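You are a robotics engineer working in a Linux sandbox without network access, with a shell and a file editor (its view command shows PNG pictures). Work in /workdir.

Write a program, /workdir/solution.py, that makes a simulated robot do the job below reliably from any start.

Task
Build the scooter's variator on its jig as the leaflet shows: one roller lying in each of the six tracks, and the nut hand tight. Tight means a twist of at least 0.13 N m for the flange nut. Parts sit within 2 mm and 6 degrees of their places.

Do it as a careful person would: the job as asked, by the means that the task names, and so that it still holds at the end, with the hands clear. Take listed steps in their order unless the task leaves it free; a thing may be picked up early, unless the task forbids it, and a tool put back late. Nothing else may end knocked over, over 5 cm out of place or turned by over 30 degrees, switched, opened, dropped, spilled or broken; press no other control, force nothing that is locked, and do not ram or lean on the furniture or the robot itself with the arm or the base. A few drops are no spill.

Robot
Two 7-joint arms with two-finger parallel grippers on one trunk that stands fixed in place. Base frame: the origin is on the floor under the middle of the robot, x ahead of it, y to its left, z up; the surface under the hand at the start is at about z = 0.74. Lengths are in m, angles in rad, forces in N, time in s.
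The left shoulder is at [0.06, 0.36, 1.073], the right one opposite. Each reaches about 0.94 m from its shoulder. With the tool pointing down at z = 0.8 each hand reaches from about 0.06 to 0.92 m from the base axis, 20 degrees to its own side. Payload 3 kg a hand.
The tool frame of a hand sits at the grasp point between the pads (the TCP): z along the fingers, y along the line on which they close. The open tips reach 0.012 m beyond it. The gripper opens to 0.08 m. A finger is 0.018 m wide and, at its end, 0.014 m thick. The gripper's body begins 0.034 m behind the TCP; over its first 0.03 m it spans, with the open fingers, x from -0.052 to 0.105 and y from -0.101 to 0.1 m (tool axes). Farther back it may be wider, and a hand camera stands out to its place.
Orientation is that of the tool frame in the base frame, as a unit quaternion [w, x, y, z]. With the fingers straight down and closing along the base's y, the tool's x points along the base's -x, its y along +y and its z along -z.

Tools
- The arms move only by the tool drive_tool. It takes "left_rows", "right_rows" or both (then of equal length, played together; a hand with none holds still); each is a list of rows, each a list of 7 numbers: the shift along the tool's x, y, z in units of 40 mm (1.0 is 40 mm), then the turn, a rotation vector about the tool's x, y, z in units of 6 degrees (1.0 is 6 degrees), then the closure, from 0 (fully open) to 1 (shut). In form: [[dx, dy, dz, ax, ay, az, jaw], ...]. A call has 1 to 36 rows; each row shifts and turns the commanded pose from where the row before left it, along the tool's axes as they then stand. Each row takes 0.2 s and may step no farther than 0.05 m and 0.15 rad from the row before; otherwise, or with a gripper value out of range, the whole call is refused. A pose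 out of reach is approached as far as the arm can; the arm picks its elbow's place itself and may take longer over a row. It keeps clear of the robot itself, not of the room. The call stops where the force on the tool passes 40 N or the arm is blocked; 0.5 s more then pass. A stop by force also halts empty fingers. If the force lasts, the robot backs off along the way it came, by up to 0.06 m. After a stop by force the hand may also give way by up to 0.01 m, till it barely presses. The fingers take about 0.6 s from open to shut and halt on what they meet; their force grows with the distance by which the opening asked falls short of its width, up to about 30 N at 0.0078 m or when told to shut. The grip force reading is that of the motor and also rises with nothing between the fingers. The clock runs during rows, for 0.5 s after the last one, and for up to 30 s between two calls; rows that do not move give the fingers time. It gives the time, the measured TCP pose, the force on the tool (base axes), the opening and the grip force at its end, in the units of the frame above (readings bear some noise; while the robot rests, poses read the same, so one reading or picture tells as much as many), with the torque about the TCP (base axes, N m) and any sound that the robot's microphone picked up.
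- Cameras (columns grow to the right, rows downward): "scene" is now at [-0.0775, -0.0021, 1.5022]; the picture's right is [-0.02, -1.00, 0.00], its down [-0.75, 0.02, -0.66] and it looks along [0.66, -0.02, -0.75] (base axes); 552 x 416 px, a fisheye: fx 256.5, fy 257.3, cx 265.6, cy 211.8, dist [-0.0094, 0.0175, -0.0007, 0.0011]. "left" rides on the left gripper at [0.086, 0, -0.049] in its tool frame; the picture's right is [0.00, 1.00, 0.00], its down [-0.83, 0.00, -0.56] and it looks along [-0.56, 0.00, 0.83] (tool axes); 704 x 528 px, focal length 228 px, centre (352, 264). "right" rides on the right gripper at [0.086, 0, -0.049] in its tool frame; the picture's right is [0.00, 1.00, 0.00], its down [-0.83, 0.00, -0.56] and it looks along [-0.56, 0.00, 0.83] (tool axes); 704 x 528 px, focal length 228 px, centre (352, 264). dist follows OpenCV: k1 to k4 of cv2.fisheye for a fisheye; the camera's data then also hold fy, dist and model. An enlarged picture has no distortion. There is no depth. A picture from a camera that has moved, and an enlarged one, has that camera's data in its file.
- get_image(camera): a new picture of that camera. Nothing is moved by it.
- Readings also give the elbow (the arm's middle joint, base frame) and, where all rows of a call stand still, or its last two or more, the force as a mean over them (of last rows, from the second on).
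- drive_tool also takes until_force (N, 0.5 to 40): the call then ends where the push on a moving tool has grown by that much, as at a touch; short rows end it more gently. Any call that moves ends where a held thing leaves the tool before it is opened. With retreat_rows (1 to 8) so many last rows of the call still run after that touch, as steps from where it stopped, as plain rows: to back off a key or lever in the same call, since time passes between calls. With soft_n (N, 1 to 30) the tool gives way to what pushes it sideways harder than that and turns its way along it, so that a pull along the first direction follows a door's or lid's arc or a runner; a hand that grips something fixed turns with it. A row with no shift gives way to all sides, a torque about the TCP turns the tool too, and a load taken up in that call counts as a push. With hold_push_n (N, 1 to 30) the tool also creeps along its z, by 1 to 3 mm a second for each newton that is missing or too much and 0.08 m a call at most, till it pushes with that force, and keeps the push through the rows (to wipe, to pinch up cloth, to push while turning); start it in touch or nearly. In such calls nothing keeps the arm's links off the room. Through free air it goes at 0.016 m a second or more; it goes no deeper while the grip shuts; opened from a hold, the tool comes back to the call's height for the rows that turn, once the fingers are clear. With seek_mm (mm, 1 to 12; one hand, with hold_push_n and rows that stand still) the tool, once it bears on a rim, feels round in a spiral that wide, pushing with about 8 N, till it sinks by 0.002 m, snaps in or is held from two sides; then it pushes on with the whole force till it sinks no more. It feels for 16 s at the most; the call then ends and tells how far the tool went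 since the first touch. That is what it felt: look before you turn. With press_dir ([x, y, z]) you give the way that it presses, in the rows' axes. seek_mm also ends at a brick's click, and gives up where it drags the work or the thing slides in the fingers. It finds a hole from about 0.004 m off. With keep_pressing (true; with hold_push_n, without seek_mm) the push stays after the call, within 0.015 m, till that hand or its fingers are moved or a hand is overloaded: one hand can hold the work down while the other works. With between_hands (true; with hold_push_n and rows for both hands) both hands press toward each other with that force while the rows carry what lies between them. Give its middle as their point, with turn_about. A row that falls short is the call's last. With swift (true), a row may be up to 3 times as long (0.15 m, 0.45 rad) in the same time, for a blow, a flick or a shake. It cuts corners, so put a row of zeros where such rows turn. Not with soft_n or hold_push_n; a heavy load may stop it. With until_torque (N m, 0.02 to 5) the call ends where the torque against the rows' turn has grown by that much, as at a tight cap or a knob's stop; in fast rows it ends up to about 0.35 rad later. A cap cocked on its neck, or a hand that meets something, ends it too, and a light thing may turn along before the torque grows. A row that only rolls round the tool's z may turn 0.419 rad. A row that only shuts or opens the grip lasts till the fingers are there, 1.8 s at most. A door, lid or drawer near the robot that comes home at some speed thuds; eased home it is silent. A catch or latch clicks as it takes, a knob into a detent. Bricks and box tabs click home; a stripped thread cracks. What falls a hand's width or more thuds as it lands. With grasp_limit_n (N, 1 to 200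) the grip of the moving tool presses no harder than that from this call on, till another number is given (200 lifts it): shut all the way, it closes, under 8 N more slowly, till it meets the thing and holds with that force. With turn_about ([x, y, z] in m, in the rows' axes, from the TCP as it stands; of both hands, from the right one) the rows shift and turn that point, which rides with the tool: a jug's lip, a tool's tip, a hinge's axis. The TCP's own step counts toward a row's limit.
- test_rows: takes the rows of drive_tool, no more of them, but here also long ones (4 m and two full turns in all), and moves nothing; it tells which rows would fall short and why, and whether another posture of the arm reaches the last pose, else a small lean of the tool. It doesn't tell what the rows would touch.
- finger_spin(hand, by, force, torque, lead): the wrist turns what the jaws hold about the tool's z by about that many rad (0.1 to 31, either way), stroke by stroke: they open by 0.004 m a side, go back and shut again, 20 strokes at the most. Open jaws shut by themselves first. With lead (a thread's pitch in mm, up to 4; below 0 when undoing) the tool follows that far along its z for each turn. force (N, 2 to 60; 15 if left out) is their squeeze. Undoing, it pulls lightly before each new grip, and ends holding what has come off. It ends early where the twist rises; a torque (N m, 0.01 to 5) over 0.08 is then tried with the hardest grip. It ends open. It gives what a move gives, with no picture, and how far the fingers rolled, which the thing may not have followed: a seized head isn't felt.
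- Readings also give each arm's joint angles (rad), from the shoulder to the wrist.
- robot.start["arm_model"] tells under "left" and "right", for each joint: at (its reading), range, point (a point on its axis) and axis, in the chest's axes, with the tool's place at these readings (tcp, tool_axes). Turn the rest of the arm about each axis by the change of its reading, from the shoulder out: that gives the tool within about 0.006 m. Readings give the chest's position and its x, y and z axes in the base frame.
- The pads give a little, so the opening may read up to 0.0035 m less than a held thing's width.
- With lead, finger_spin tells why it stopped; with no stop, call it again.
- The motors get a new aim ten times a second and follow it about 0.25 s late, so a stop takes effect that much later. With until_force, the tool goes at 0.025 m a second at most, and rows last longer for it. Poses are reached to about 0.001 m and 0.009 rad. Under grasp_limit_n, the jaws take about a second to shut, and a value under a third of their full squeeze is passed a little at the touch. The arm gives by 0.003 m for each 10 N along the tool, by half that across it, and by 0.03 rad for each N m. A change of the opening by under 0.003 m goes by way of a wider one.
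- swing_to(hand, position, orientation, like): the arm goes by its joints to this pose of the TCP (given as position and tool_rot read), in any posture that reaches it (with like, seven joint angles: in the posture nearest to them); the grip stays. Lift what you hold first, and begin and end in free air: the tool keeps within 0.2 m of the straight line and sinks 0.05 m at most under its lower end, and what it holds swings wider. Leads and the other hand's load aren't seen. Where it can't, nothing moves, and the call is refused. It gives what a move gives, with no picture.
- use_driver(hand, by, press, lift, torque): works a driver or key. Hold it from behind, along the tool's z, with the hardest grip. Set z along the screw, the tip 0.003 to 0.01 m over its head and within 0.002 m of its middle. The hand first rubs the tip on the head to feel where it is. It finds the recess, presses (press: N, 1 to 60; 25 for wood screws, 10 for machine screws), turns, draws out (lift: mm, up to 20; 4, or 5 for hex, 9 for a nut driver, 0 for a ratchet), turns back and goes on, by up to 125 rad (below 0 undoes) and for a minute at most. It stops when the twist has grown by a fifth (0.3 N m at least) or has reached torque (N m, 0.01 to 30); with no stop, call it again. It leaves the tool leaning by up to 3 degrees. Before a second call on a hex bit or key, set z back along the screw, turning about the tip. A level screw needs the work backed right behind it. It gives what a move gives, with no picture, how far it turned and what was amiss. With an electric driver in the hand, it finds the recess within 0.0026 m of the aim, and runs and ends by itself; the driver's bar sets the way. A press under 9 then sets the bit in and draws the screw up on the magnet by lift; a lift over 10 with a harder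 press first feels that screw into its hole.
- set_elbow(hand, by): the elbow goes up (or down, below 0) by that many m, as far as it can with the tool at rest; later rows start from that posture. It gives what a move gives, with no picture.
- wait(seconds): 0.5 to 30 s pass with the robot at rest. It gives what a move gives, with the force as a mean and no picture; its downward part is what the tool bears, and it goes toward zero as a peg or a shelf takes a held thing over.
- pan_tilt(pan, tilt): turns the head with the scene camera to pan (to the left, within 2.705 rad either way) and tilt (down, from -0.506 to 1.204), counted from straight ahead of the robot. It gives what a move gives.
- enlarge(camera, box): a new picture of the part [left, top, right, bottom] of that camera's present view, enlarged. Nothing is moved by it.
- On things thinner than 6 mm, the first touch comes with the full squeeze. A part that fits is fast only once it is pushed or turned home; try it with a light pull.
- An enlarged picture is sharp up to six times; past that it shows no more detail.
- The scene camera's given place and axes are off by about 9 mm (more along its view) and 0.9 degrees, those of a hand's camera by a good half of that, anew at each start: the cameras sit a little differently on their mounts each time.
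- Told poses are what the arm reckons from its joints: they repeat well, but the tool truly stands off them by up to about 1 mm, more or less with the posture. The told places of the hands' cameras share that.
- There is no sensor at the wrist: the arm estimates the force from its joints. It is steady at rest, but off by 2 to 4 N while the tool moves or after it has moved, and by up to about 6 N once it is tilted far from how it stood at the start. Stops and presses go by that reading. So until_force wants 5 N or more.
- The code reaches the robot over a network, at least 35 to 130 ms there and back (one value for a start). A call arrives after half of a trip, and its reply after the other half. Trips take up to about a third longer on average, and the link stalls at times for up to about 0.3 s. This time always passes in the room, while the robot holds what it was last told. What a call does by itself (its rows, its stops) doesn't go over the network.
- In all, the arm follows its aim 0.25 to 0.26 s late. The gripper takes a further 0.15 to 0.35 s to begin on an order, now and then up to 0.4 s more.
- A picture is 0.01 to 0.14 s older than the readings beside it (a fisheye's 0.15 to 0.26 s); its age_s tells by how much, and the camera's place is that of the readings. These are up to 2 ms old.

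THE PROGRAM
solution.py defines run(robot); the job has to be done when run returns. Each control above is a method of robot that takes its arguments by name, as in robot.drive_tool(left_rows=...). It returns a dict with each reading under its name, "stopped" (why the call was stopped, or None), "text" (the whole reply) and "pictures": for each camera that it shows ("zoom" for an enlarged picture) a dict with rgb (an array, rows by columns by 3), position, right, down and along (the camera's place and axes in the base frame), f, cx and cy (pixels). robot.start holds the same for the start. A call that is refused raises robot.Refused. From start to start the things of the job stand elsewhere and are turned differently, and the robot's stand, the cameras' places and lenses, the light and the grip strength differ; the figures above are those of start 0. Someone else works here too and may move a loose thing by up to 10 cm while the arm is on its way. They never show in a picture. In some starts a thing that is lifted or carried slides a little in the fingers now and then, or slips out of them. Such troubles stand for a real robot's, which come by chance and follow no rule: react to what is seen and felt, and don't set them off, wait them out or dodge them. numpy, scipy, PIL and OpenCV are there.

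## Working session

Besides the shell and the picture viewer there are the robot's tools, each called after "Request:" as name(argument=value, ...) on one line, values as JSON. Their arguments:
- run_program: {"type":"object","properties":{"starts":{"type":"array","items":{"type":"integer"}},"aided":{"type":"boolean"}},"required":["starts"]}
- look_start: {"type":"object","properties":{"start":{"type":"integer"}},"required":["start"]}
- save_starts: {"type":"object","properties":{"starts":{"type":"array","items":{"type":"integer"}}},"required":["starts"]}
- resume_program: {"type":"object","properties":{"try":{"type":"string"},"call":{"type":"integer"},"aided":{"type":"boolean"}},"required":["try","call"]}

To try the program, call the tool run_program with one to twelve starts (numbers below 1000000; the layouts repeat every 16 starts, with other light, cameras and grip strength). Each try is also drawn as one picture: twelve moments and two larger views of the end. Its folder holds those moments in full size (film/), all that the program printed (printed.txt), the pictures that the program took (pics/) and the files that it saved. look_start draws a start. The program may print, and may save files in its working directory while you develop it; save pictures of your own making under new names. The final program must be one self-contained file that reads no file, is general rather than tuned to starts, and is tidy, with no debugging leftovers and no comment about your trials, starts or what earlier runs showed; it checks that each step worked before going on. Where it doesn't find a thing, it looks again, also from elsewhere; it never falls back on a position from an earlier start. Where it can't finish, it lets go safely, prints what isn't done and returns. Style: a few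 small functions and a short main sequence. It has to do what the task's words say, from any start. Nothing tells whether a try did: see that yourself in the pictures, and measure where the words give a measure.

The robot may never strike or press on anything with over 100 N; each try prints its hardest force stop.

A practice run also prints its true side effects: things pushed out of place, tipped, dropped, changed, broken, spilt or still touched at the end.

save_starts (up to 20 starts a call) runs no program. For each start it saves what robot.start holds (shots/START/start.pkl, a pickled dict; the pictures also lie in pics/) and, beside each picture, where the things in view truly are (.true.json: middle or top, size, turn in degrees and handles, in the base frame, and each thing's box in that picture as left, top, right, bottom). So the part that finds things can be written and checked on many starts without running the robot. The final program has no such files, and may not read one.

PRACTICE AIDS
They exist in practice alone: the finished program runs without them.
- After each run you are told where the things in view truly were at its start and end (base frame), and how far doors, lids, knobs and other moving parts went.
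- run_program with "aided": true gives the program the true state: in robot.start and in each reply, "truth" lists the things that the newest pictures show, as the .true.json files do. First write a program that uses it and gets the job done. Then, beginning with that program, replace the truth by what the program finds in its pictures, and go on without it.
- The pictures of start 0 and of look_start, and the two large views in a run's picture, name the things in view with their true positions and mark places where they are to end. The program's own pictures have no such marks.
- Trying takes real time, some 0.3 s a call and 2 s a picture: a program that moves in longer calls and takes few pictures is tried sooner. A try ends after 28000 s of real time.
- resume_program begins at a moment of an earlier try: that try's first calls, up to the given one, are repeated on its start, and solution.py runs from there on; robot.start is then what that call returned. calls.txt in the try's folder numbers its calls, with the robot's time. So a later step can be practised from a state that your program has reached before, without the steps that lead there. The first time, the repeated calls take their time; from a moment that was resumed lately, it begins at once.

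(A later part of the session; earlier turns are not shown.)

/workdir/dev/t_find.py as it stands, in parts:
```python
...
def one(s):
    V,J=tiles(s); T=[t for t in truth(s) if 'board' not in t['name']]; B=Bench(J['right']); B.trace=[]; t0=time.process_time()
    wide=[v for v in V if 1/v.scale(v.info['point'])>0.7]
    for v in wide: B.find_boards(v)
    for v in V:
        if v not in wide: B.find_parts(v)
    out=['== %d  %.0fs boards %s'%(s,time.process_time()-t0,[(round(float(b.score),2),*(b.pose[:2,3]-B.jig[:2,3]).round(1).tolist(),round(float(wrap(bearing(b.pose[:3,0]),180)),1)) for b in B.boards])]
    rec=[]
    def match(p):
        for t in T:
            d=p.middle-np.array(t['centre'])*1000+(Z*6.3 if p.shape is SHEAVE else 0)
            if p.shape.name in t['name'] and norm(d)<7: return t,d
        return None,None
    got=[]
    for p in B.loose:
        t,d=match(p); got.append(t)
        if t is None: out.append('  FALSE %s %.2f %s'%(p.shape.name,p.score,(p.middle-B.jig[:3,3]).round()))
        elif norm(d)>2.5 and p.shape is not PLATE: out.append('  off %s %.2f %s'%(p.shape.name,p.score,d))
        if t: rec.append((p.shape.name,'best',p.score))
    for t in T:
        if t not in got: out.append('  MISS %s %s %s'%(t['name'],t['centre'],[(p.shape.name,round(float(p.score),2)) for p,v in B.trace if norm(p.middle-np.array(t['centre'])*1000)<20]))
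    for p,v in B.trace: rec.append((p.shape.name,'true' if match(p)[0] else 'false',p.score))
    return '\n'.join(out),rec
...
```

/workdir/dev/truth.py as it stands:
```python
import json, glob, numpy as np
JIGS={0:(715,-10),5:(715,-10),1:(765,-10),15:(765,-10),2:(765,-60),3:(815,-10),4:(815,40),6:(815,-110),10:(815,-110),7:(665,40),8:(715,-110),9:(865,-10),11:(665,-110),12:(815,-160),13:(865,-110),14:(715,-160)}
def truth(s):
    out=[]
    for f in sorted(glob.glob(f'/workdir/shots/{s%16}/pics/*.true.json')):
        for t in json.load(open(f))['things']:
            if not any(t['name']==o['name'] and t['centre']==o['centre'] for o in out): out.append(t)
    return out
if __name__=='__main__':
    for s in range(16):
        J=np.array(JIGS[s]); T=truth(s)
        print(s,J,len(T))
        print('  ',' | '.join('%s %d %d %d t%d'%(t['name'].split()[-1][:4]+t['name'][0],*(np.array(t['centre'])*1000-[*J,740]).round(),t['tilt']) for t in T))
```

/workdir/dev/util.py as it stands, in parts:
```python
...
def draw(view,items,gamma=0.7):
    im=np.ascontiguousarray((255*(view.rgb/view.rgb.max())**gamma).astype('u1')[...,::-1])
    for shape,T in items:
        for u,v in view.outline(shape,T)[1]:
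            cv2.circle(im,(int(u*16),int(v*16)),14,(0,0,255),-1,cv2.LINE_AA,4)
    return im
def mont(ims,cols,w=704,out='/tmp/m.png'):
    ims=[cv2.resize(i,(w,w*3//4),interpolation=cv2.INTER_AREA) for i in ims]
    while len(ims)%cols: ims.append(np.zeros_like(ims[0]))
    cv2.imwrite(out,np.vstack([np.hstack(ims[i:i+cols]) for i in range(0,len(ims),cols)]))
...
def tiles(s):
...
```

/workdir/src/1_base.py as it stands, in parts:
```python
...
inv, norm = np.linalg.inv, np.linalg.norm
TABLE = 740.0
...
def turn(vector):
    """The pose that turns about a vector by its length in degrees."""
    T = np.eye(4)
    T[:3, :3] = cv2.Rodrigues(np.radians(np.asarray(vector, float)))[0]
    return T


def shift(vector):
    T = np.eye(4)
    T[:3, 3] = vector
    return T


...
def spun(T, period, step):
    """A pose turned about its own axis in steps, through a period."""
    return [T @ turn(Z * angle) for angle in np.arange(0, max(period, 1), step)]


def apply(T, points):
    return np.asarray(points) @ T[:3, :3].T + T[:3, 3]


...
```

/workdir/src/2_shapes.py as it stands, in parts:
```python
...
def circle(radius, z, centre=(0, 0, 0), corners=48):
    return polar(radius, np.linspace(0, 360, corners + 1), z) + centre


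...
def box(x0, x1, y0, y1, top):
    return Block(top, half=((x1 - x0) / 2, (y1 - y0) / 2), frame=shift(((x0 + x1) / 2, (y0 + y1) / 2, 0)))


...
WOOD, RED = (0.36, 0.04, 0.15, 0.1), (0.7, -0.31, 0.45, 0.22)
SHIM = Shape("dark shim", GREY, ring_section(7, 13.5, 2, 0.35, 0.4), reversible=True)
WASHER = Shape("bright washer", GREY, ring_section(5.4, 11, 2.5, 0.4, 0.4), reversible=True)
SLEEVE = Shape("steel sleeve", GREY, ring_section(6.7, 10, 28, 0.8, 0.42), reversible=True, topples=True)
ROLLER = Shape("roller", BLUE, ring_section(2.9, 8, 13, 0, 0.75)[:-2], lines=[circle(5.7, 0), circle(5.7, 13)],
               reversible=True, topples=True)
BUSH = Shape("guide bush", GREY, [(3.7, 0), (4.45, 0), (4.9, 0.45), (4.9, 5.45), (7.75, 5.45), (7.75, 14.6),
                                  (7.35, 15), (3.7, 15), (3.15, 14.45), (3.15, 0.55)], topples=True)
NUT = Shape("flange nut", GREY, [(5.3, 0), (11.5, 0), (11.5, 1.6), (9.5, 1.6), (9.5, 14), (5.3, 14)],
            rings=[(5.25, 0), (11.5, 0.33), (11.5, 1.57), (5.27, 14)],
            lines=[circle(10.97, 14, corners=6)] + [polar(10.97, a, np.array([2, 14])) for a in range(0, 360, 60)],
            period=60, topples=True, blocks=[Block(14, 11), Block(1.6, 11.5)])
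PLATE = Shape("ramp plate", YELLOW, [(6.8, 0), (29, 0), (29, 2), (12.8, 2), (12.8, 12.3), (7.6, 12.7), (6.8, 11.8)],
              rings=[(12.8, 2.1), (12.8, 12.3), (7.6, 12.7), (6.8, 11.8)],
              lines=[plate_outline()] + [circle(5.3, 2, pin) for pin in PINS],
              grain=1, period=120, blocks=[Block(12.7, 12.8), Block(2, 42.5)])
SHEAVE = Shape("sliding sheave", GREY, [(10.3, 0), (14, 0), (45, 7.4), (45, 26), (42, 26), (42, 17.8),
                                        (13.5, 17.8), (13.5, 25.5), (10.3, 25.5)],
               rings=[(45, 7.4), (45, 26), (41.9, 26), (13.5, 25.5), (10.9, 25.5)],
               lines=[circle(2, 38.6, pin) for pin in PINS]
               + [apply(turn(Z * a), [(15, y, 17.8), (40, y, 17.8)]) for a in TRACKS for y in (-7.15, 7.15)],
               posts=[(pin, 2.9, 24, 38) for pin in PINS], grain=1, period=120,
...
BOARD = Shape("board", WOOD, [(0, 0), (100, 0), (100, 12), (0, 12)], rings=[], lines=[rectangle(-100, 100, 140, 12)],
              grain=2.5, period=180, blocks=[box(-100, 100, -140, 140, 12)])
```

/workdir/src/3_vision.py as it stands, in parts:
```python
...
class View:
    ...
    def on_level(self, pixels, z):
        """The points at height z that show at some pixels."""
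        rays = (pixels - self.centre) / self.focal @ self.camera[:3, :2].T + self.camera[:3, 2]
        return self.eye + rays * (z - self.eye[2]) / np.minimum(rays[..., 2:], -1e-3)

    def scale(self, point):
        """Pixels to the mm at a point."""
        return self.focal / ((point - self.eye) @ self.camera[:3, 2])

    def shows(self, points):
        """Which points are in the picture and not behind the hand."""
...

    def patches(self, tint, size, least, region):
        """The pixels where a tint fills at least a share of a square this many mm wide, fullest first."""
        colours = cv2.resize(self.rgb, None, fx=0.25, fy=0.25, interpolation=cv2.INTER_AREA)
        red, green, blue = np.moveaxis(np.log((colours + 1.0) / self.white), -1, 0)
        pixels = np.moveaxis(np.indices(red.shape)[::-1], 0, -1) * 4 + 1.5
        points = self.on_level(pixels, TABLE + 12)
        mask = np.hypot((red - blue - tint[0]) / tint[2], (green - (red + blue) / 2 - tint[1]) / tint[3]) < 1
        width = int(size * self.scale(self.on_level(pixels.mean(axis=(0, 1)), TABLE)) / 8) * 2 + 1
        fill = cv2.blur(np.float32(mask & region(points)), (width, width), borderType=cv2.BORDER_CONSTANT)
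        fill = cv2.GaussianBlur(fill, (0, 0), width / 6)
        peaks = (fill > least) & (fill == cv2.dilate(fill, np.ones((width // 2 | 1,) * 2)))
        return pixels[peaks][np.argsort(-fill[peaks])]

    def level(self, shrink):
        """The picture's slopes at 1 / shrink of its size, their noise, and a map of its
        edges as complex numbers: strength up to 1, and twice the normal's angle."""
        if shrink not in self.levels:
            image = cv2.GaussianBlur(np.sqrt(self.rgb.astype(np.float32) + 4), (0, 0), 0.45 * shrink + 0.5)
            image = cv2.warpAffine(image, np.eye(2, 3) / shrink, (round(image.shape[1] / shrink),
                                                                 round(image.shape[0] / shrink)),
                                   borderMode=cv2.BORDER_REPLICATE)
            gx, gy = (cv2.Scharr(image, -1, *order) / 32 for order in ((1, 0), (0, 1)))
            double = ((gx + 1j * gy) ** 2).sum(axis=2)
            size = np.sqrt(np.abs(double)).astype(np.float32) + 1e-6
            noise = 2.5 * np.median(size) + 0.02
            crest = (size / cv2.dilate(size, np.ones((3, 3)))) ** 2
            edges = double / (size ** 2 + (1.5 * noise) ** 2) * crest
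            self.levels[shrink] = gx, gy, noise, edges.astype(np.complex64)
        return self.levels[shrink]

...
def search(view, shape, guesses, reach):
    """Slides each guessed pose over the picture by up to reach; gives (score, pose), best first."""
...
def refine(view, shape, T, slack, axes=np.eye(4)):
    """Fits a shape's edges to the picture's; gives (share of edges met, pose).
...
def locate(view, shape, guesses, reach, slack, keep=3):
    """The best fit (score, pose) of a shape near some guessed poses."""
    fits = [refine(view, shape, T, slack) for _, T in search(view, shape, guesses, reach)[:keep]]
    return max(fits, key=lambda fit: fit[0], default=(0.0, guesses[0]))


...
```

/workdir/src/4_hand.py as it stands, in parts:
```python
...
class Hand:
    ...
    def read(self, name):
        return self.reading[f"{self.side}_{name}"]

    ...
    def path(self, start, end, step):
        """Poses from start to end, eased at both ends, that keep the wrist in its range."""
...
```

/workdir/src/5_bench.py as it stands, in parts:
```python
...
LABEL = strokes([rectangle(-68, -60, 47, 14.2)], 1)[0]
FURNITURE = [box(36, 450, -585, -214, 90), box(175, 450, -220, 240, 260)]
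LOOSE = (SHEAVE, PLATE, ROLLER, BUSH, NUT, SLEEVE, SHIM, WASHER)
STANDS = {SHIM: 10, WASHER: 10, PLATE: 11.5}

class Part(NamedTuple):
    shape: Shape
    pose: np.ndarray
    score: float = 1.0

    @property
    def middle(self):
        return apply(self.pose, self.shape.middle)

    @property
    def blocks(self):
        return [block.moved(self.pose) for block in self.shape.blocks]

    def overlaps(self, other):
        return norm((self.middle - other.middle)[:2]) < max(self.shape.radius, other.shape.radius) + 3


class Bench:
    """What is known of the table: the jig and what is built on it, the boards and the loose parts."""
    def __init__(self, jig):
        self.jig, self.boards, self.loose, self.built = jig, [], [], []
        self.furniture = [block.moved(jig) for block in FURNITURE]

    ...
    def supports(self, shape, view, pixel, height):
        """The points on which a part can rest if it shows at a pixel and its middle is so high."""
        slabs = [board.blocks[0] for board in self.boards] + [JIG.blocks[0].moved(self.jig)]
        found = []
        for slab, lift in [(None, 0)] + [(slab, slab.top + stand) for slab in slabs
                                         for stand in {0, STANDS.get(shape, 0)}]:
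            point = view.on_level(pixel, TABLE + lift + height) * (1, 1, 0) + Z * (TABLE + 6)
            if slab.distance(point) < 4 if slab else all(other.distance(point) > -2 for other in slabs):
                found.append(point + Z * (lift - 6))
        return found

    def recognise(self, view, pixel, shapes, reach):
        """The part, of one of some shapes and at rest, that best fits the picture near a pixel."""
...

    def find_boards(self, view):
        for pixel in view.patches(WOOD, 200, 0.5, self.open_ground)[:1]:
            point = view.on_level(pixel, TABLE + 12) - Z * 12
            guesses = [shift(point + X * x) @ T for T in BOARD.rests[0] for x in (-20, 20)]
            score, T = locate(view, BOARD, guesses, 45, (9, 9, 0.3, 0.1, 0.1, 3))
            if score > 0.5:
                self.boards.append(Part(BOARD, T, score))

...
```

View /tmp/m.png

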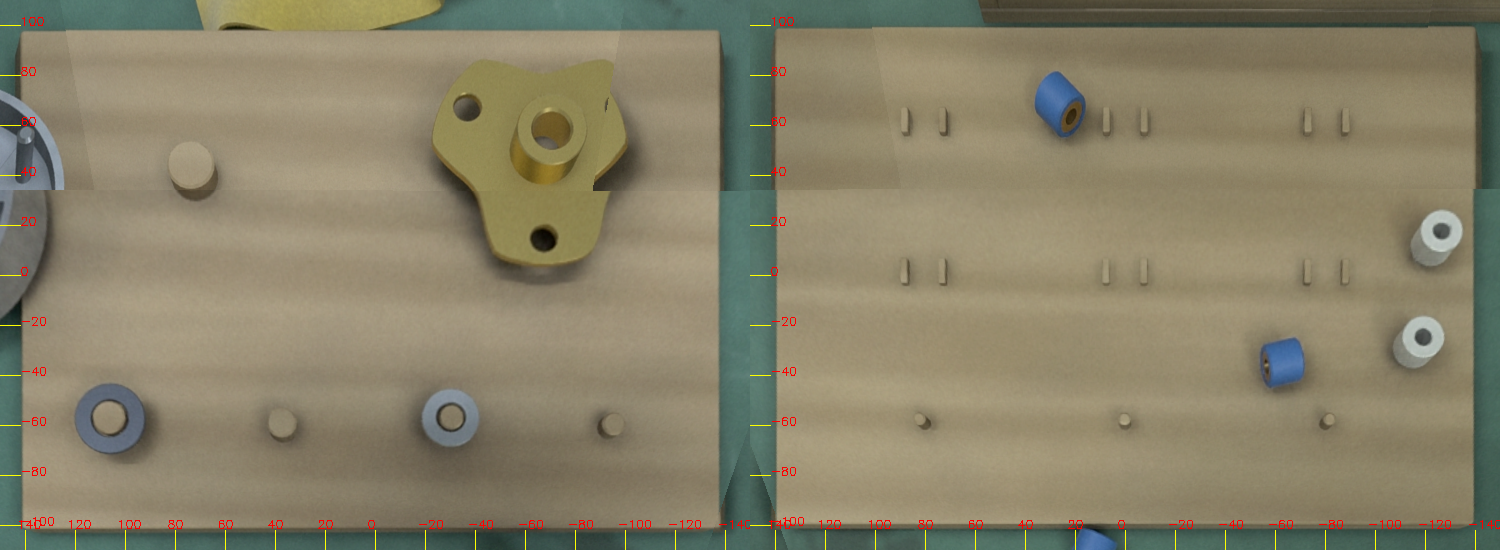

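```bash
cd /workdir; export OMP_NUM_THREADS=1; python3 - <<'E'
import re
p='src/3_vision.py'; s=open(p).read()
a=s.index('    def patches('); b=s.index('    def level(')
s=s[:a]+'''    def patches(self, tint, size, least, region, known=()):
        """Yields the pixels, fullest first, where a tint fills a least share of a square this many mm wide.

        The known parts, to which the caller may add on the way, are left out."""
        colours = cv2.resize(self.rgb, None, fx=0.25, fy=0.25, interpolation=cv2.INTER_AREA)
        red, green, blue = np.moveaxis(np.log((colours + 1.0) / self.white), -1, 0)
        pixels = np.moveaxis(np.indices(red.shape)[::-1], 0, -1) * 4 + 1.5
        mask = np.hypot((red - blue - tint[0]) / tint[2], (green - (red + blue) / 2 - tint[1]) / tint[3]) < 1
        mask = np.float32(mask & region(self.on_level(pixels, TABLE + 12)))
        width = int(size * self.scale(self.on_level(pixels.mean(axis=(0, 1)), TABLE)) / 8) * 2 + 1
        for _ in range(12):
            for part in known:
                rim = apply(part.pose, part.shape.middle + 1.15 * (part.shape.points - part.shape.middle))
                if self.shows(rim).any():
                    cv2.fillConvexPoly(mask, cv2.convexHull(np.int32(self.pixels(rim) / 4)), 0)
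            fill = cv2.blur(mask, (width, width), borderType=cv2.BORDER_CONSTANT)
            _, most, _, (u, v) = cv2.minMaxLoc(cv2.GaussianBlur(fill, (0, 0), width / 6))
            if most < least:
                return
            yield pixels[v, u]
            cv2.circle(mask, (u, v), width * 3 // 4, 0, -1)

'''+s[b:]
open(p,'w').write(s)
p='src/5_bench.py'; s=open(p).read()
s=s.replace("FURNITURE = [box(36, 450, -585, -214, 90), box(175, 450, -220, 240, 260)]",
"FURNITURE = [box(36, 450, -585, -214, 90), box(175, 450, -220, 240, 260), box(50, 450, 200, 390, 35),\n             box(68, 450, 440, 700, 45)]")
a=s.index('    def find_boards(')
s=s[:a]+'''    def find_board(self, view):
        for pixel in itertools.islice(view.patches(WOOD, 200, 0.5, self.open_ground), 1):
            point = view.on_level(pixel, TABLE + 12) - Z * 12
            guesses = [shift(point + X * x) @ T for T in BOARD.rests[0] for x in (-20, 20)]
            score, T = locate(view, BOARD, guesses, 45, (9, 9, 0.3, 0.1, 0.1, 3))
            if score > 0.5:
                self.boards[T[1, 3] > self.jig[1, 3]] = Part(BOARD, T @ turn(Z * 180 * (T[0, 0] < 0)), score)

    def find_parts(self, view):
        """Takes note of the loose parts in a picture."""
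        known = [part for part in self.loose if part.score > SURE]
        for shapes in ([SHEAVE], [PLATE], [ROLLER], [BUSH, NUT, SLEEVE, SHIM, WASHER]):
            size, least, reach = (70, 0.3, 22) if shapes[0].period == 120 else (15, 0.15, 9)
            for pixel in view.patches(shapes[0].tint, size, least, self.open_ground, known):
                part = self.recognise(view, pixel, shapes, reach)
                if part and part.plausible and view.shows(part.middle + circle(part.shape.radius / 2 + 10, 0)).all():
                    known.append(part)
                    if all(other.score < part.score for other in self.loose if other.overlaps(part)):
                        self.note(part)

    def note(self, part):
        self.loose = [other for other in self.loose if not other.overlaps(part)] + [part]
'''
s=s.replace("self.jig, self.boards, self.loose, self.built = jig, [], [], []","self.jig, self.boards, self.loose, self.built = jig, {}, [], []")
s=s.replace("for board in self.boards]","for board in self.boards.values()]")
s=s.replace('''    def overlaps(''','''    @property
    def plausible(self):
        return self.score > (0.3 if self.shape is ROLLER else 0.42)

    def overlaps(''')
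s=s.replace("STANDS = {","SURE = 0.7\nSTANDS = {")
open(p,'w').write(s)
p='dev/t_find.py'; s=open(p).read()
s=s.replace("B.find_boards(v)","B.find_board(v)").replace("for b in B.boards]","for b in B.boards.values()]")
s=s.replace("B.trace=[];","B.trace=[]; rc=B.recognise; B.recognise=lambda v,*a:(lambda p:(p and B.trace.append((p,v)),p)[1])(rc(v,*a));")
open(p,'w').write(s)
E
time python3 dev/t_find.py
```

```text
== 0  5s boards [(0.9, -75.0, -275.4, -0.1), (0.92, -94.7, 268.1, 4.3)]
  MISS ramp plate [0.661, 0.195, 0.77] [('ramp plate', 0.71)]
== 1  6s boards [(0.82, -75.1, -275.2, 0.3), (0.85, -74.8, 274.9, 0.1)]
  MISS ramp plate [0.726, 0.2, 0.771] [('ramp plate', 0.73)]
== 2  6s boards [(0.84, -74.7, -275.5, 0.2), (0.89, -94.3, 266.3, 0.3)]
  MISS ramp plate [0.706, 0.143, 0.77] [('ramp plate', 0.71)]
== 3  5s boards [(0.9, -74.9, -275.4, 0.2), (0.87, -75.0, 274.5, 0.1)]
  MISS ramp plate [0.776, 0.2, 0.771] [('ramp plate', 0.74)]
== 4  8s boards [(0.92, -75.3, -274.7, -0.0), (0.88, -75.9, 277.2, 0.0)]
  FALSE guide bush 0.45 [-54. 410.   7.]
  FALSE guide bush 0.44 [-52. 489.   7.]
  MISS sliding sheave [0.76, 0.488, 0.762] [('sliding sheave', 0.74), ('sliding sheave', 0.84), ('flange nut', 0.31), ('sliding sheave', 0.82)]
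  MISS ramp plate [0.776, 0.25, 0.771] [('ramp plate', 0.73)]
== 5  4s boards [(0.92, -74.8, -275.4, -0.0), (0.89, -88.3, 274.3, -4.8)]
  FALSE roller 0.41 [  31. -210.   19.]
  MISS ramp plate [0.658, 0.196, 0.77] [('ramp plate', 0.7)]
  MISS roller weight [0.75, -0.216, 0.748] [('roller', 0.44), ('roller', 0.41)]
  MISS flange nut [0.705, 0.414, 0.75] [('flange nut', 0.37)]
== 6  6s boards [(0.82, -75.1, -275.5, 0.2), (0.87, -75.1, 274.9, -0.0)]
  MISS ramp plate [0.776, 0.1, 0.771] [('ramp plate', 0.74)]
== 7  4s boards [(0.89, -74.9, -275.1, -0.1), (0.9, -74.3, 275.1, 0.1)]
  MISS ramp plate [0.626, 0.25, 0.771] [('ramp plate', 0.72)]
== 8  9s boards [(0.9, -75.0, -274.7, 0.1), (0.9, -90.5, 313.8, -3.1)]
  FALSE bright washer 0.58 [-203.   41.    0.]
  FALSE guide bush 0.60 [-64. 373.  19.]
  FALSE guide bush 0.62 [-63. 392.  19.]
  FALSE steel sleeve 0.44 [-62. 352.  21.]
  MISS steel sleeve [0.51, -0.064, 0.754] [('bright washer', 0.58)]
  MISS sliding sheave [0.668, 0.272, 0.771] [('sliding sheave', 0.87), ('guide bush', 0.35), ('guide bush', 0.48), ('sliding sheave', 0.87), ('sliding sheave', 0.7), ('guide bush', 0.53), ('sliding sheave', 0.86), ('guide bush', 0.38)]
== 9  5s boards [(0.81, -74.8, -275.4, 0.1), (0.9, -110.3, 285.5, -0.7)]
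== 10  5s boards [(0.81, -75.0, -274.9, -0.1), (0.88, -97.1, 261.2, -0.2)]
  off guide bush 0.74 [-2.46  1.43  0.6 ]
  MISS ramp plate [0.753, 0.087, 0.77] [('ramp plate', 0.84), ('ramp plate', 0.83), ('ramp plate', 0.79), ('ramp plate', 0.75)]
== 11  6s boards [(0.75, -75.8, -275.0, -0.2), (0.8, -89.5, 266.3, 5.9)]
  MISS ramp plate [0.618, 0.094, 0.77] [('ramp plate', 0.69)]
== 12  4s boards [(0.88, -99.1, -272.2, -2.4), (0.92, -75.2, 274.2, 0.1)]
  MISS ramp plate [0.776, 0.05, 0.771] [('ramp plate', 0.73)]
== 13  4s boards [(0.94, -74.8, -274.9, -0.1), (0.95, -74.8, 275.0, -0.1)]
  MISS ramp plate [0.826, 0.1, 0.771] [('ramp plate', 0.71)]
== 14  4s boards [(0.92, -75.2, -275.7, 0.2), (0.9, -76.0, 274.8, -0.2)]
  MISS ramp plate [0.676, 0.05, 0.771] [('ramp plate', 0.73)]
== 15  5s boards [(0.83, -75.7, -275.8, -0.3), (0.85, -74.3, 274.4, 0.2)]
  MISS ramp plate [0.726, 0.2, 0.771] [('ramp plate', 0.72)]
  MISS roller weight [0.737, -0.395, 0.76] [('roller', 0.68), ('roller', 0.63)]
bright washer   best 16 [0.75 0.78 0.79 0.8  0.8 ] true 33 [0.68 0.72 0.76 0.8  0.8 ] false 3 [0.26 0.31 0.51 0.56 0.58]
dark shim       best 16 [0.72 0.73 0.75 0.78 0.78] true 16 [0.72 0.73 0.75 0.78 0.78]
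flange nut      best 15 [0.54 0.63 0.71 0.8  0.83] true 21 [0.37 0.57 0.69 0.76 0.83] false 146 [0.14 0.29 0.38 0.82 0.86]
guide bush      best 48 [0.58 0.68 0.76 0.83 0.86] true 54 [0.58 0.69 0.76 0.84 0.95] false 123 [0.17 0.21 0.33 0.51 0.71]
ramp plate      best 2 [0.67 0.67 0.67 0.68 0.68] true 22 [0.67 0.69 0.73 0.83 0.85]
roller          best 94 [0.41 0.52 0.62 0.73 0.8 ] true 163 [0.33 0.5  0.61 0.71 0.86] false 1 [0.41 0.41 0.41 0.41 0.41]
sliding sheave  best 14 [0.82 0.84 0.85 0.87 0.89] true 29 [0.7  0.8  0.86 0.89 0.91]
steel sleeve    best 15 [0.46 0.59 0.66 0.72 0.74] true 23 [0.46 0.6  0.68 0.72 0.74] false 162 [0.13 0.16 0.37 0.55 0.85]
real	0m50.955s
user	1m29.574s
sys	0m2.667s
```

```bash
cd /workdir; export OMP_NUM_THREADS=1; sed -i 's/circle(part.shape.radius \/ 2 + 10, 0)/circle(14, 0)/' src/5_bench.py; cat > /tmp/a.py <<'E'
import sys; sys.path.insert(0,'/workdir/dev')
from util import *
ims=[]
for s in (15,5):
    V,J=tiles(s); B=Bench(J['right']); rc=B.recognise; tr=[]
    B.recognise=lambda v,*a:(lambda p:(p and tr.append((p,v)),p)[1])(rc(v,*a))
    wide=[v for v in V if 1/v.scale(v.info['point'])>0.7]
    for v in wide: B.find_board(v)
    for v in V:
        if v not in wide: B.find_parts(v)
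    for p,v in tr:
        rel=p.middle-B.jig[:3,3]
        if s==15 and (norm(rel[:2]-(-28,-385))<20 or p.shape is NUT and p.score>.6) or s==5 and (norm(rel[:2]-(35,-206))<20 or norm(rel[:2]-(-10,424))<20):
            print(s,p.shape.name,round(p.score,2),rel,v.pixels(p.middle),v.shows(p.middle+circle(14,0)).mean())
            im=draw(v,[(p.shape,p.pose)]); u=np.clip(v.pixels(p.middle).astype(int),(80,60),(704-80,528-60)); ims.append(im[u[1]-60:u[1]+60,u[0]-80:u[0]+80])
mont(ims,4,400)
E
python3 /tmp/a.py
```

```text
15 flange nut 0.76 [44.99 17.83 24.9 ] [704.41 390.54] 0.4897959183673469
15 roller 0.68 [ -28.22 -386.6    19.21] [ -1.91 196.03] 0.4897959183673469
15 roller 0.63 [ -27.64 -386.53   18.97] [662.75 201.51] 0.7959183673469388
15 flange nut 0.62 [-146.67  114.48    6.22] [395.09 329.93] 1.0
15 flange nut 0.74 [ 32.59 -13.58  24.89] [  4.16 363.09] 0.5306122448979592
15 flange nut 0.82 [ 59.07 -24.21  10.67] [ -2.08 387.55] 0.46938775510204084
5 roller 0.44 [  35.36 -206.67    7.26] [  9.95 326.85] 0.5714285714285714
5 roller 0.41 [  31.06 -210.42   19.19] [588.79 341.52] 1.0
5 flange nut 0.37 [-16.04 424.44  10.72] [182.54 210.74] 1.0
```

View /tmp/m.png

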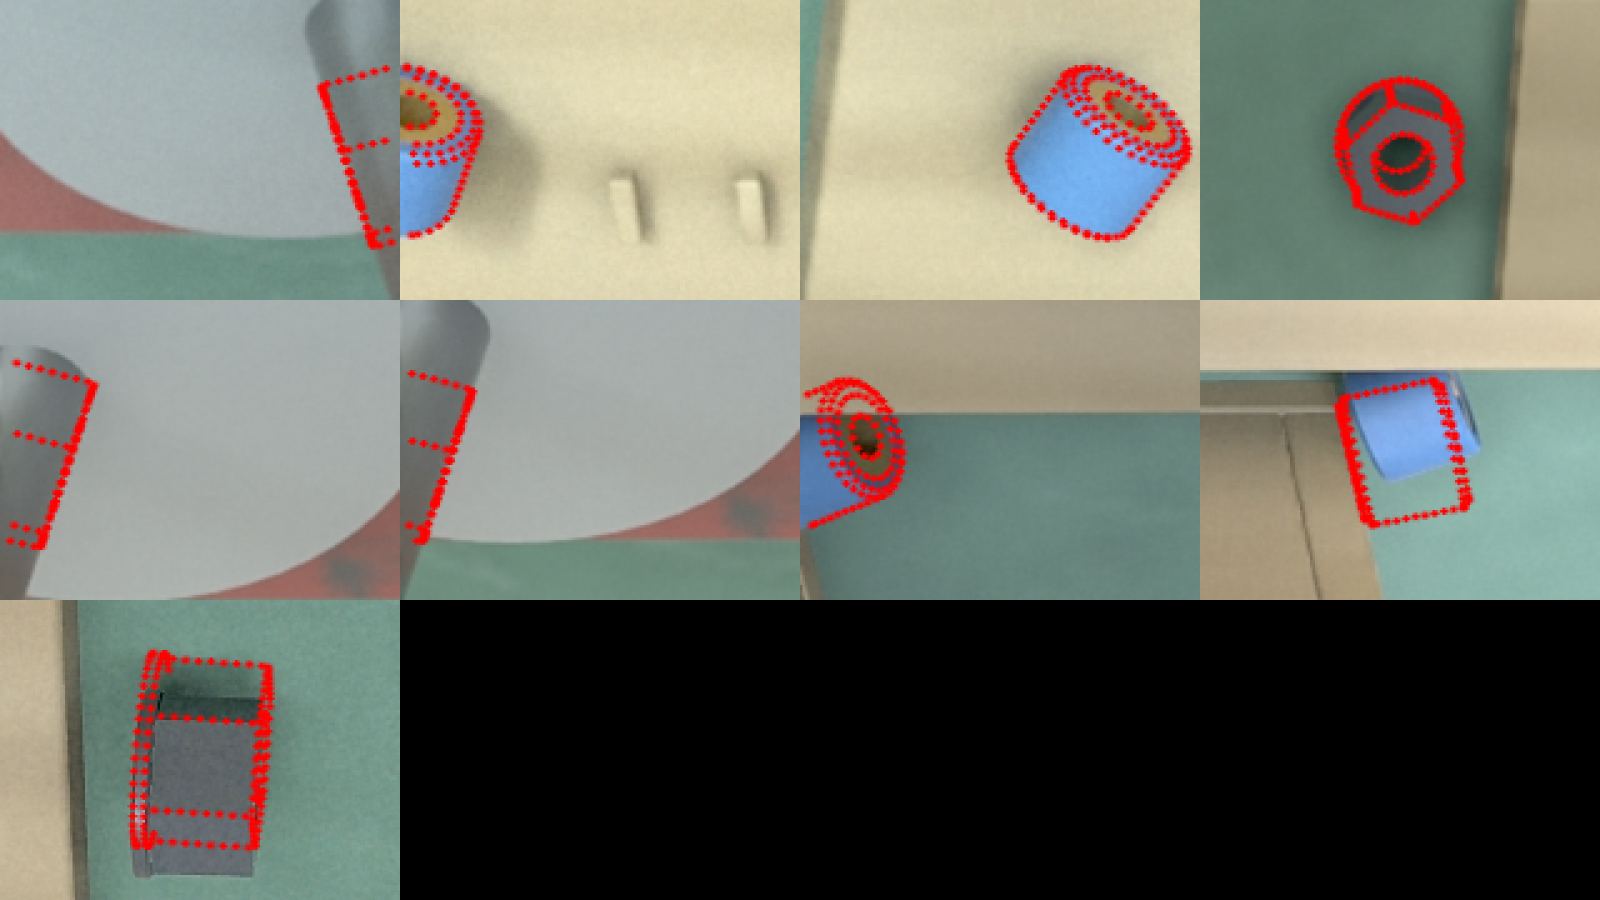

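```bash
cd /workdir; export OMP_NUM_THREADS=1; cat > /tmp/a.py <<'E'
import sys; sys.path.insert(0,'/workdir/dev')
from util import *
from truth import *
print([t for t in truth(5) if 'nut' in t['name']])
V,J=tiles(5); B=Bench(J['left']); p=np.array([705,414,750.])
v=min([v for v in V if 1/v.scale(v.info['point'])<0.7],key=lambda v:norm(v.pixels(p)-(352,264)))
ims=[]
for st in (30,15,10):
    G=[shift(p*(1,1,0)+Z*740)@turn(Z*a)@T for a in range(0,360,15) for T in spun(NUT.lying,60,st)]
    f=search(v,NUT,G,9)[:4]
    for sc,T in f:
        s2,T2=refine(v,NUT,T,(5,5,.7,.7,.7,10)); s3,T3=refine(v,NUT,T,(5,5,.7,5,5,10)); print(st,round(sc,2),round(s2,2),round(s3,2),apply(T3,NUT.middle)-p,T3[:3,2],T3[:3,0])
        im=draw(v,[(NUT,T3)]); u=v.pixels(p).astype(int); ims.append(im[u[1]-60:u[1]+60,u[0]-80:u[0]+80])
mont(ims,4,400)
E
python3 /tmp/a.py
```

```text
[{'name': 'flange nut', 'centre': [0.705, 0.414, 0.75], 'size': [0.023, 0.023, 0.014], 'yaw': 176.0, 'tilt': 92, 'foot_top_z': [0.735, 0.766], 'box': [418, 239, 429, 251]}]
30 0.23 0.41 0.56 [-1.02 -0.23  1.53] [ 0.1   0.99 -0.04] [-0.6   0.03 -0.8 ]
30 0.23 0.43 0.47 [-0.88 -0.24  1.49] [ 0.1   0.99 -0.04] [-0.03 -0.04 -1.  ]
30 0.21 0.4 0.56 [-0.97 -0.24  1.49] [ 0.1   0.99 -0.04] [-0.6   0.03 -0.8 ]
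30 0.21 0.37 0.43 [-6.1   0.4   1.52] [ 0.1   0.99 -0.05] [-0.04 -0.04 -1.  ]
15 0.23 0.43 0.54 [-1.13 -0.21  1.5 ] [ 0.1   0.99 -0.04] [-0.62  0.03 -0.78]
15 0.23 0.41 0.56 [-1.02 -0.23  1.53] [ 0.1   0.99 -0.04] [-0.6   0.03 -0.8 ]
15 0.23 0.43 0.47 [-0.88 -0.24  1.49] [ 0.1   0.99 -0.04] [-0.03 -0.04 -1.  ]
15 0.22 0.41 0.54 [-1.17 -0.21  1.55] [ 0.1   0.99 -0.04] [-0.62  0.03 -0.78]
10 0.27 0.48 0.55 [-1.11 -0.22  1.52] [ 0.1   0.99 -0.04] [-0.61  0.03 -0.79]
10 0.25 0.29 0.37 [ 1.31 -0.11  1.39] [-0.15 -0.99  0.08] [ 0.61 -0.15 -0.78]
10 0.23 0.42 0.52 [-1.33 -0.19  1.54] [ 0.1   0.99 -0.04] [-0.64  0.03 -0.77]
10 0.23 0.49 0.55 [-1.12 -0.2   1.54] [ 0.1   0.99 -0.04] [-0.61  0.03 -0.79]
```

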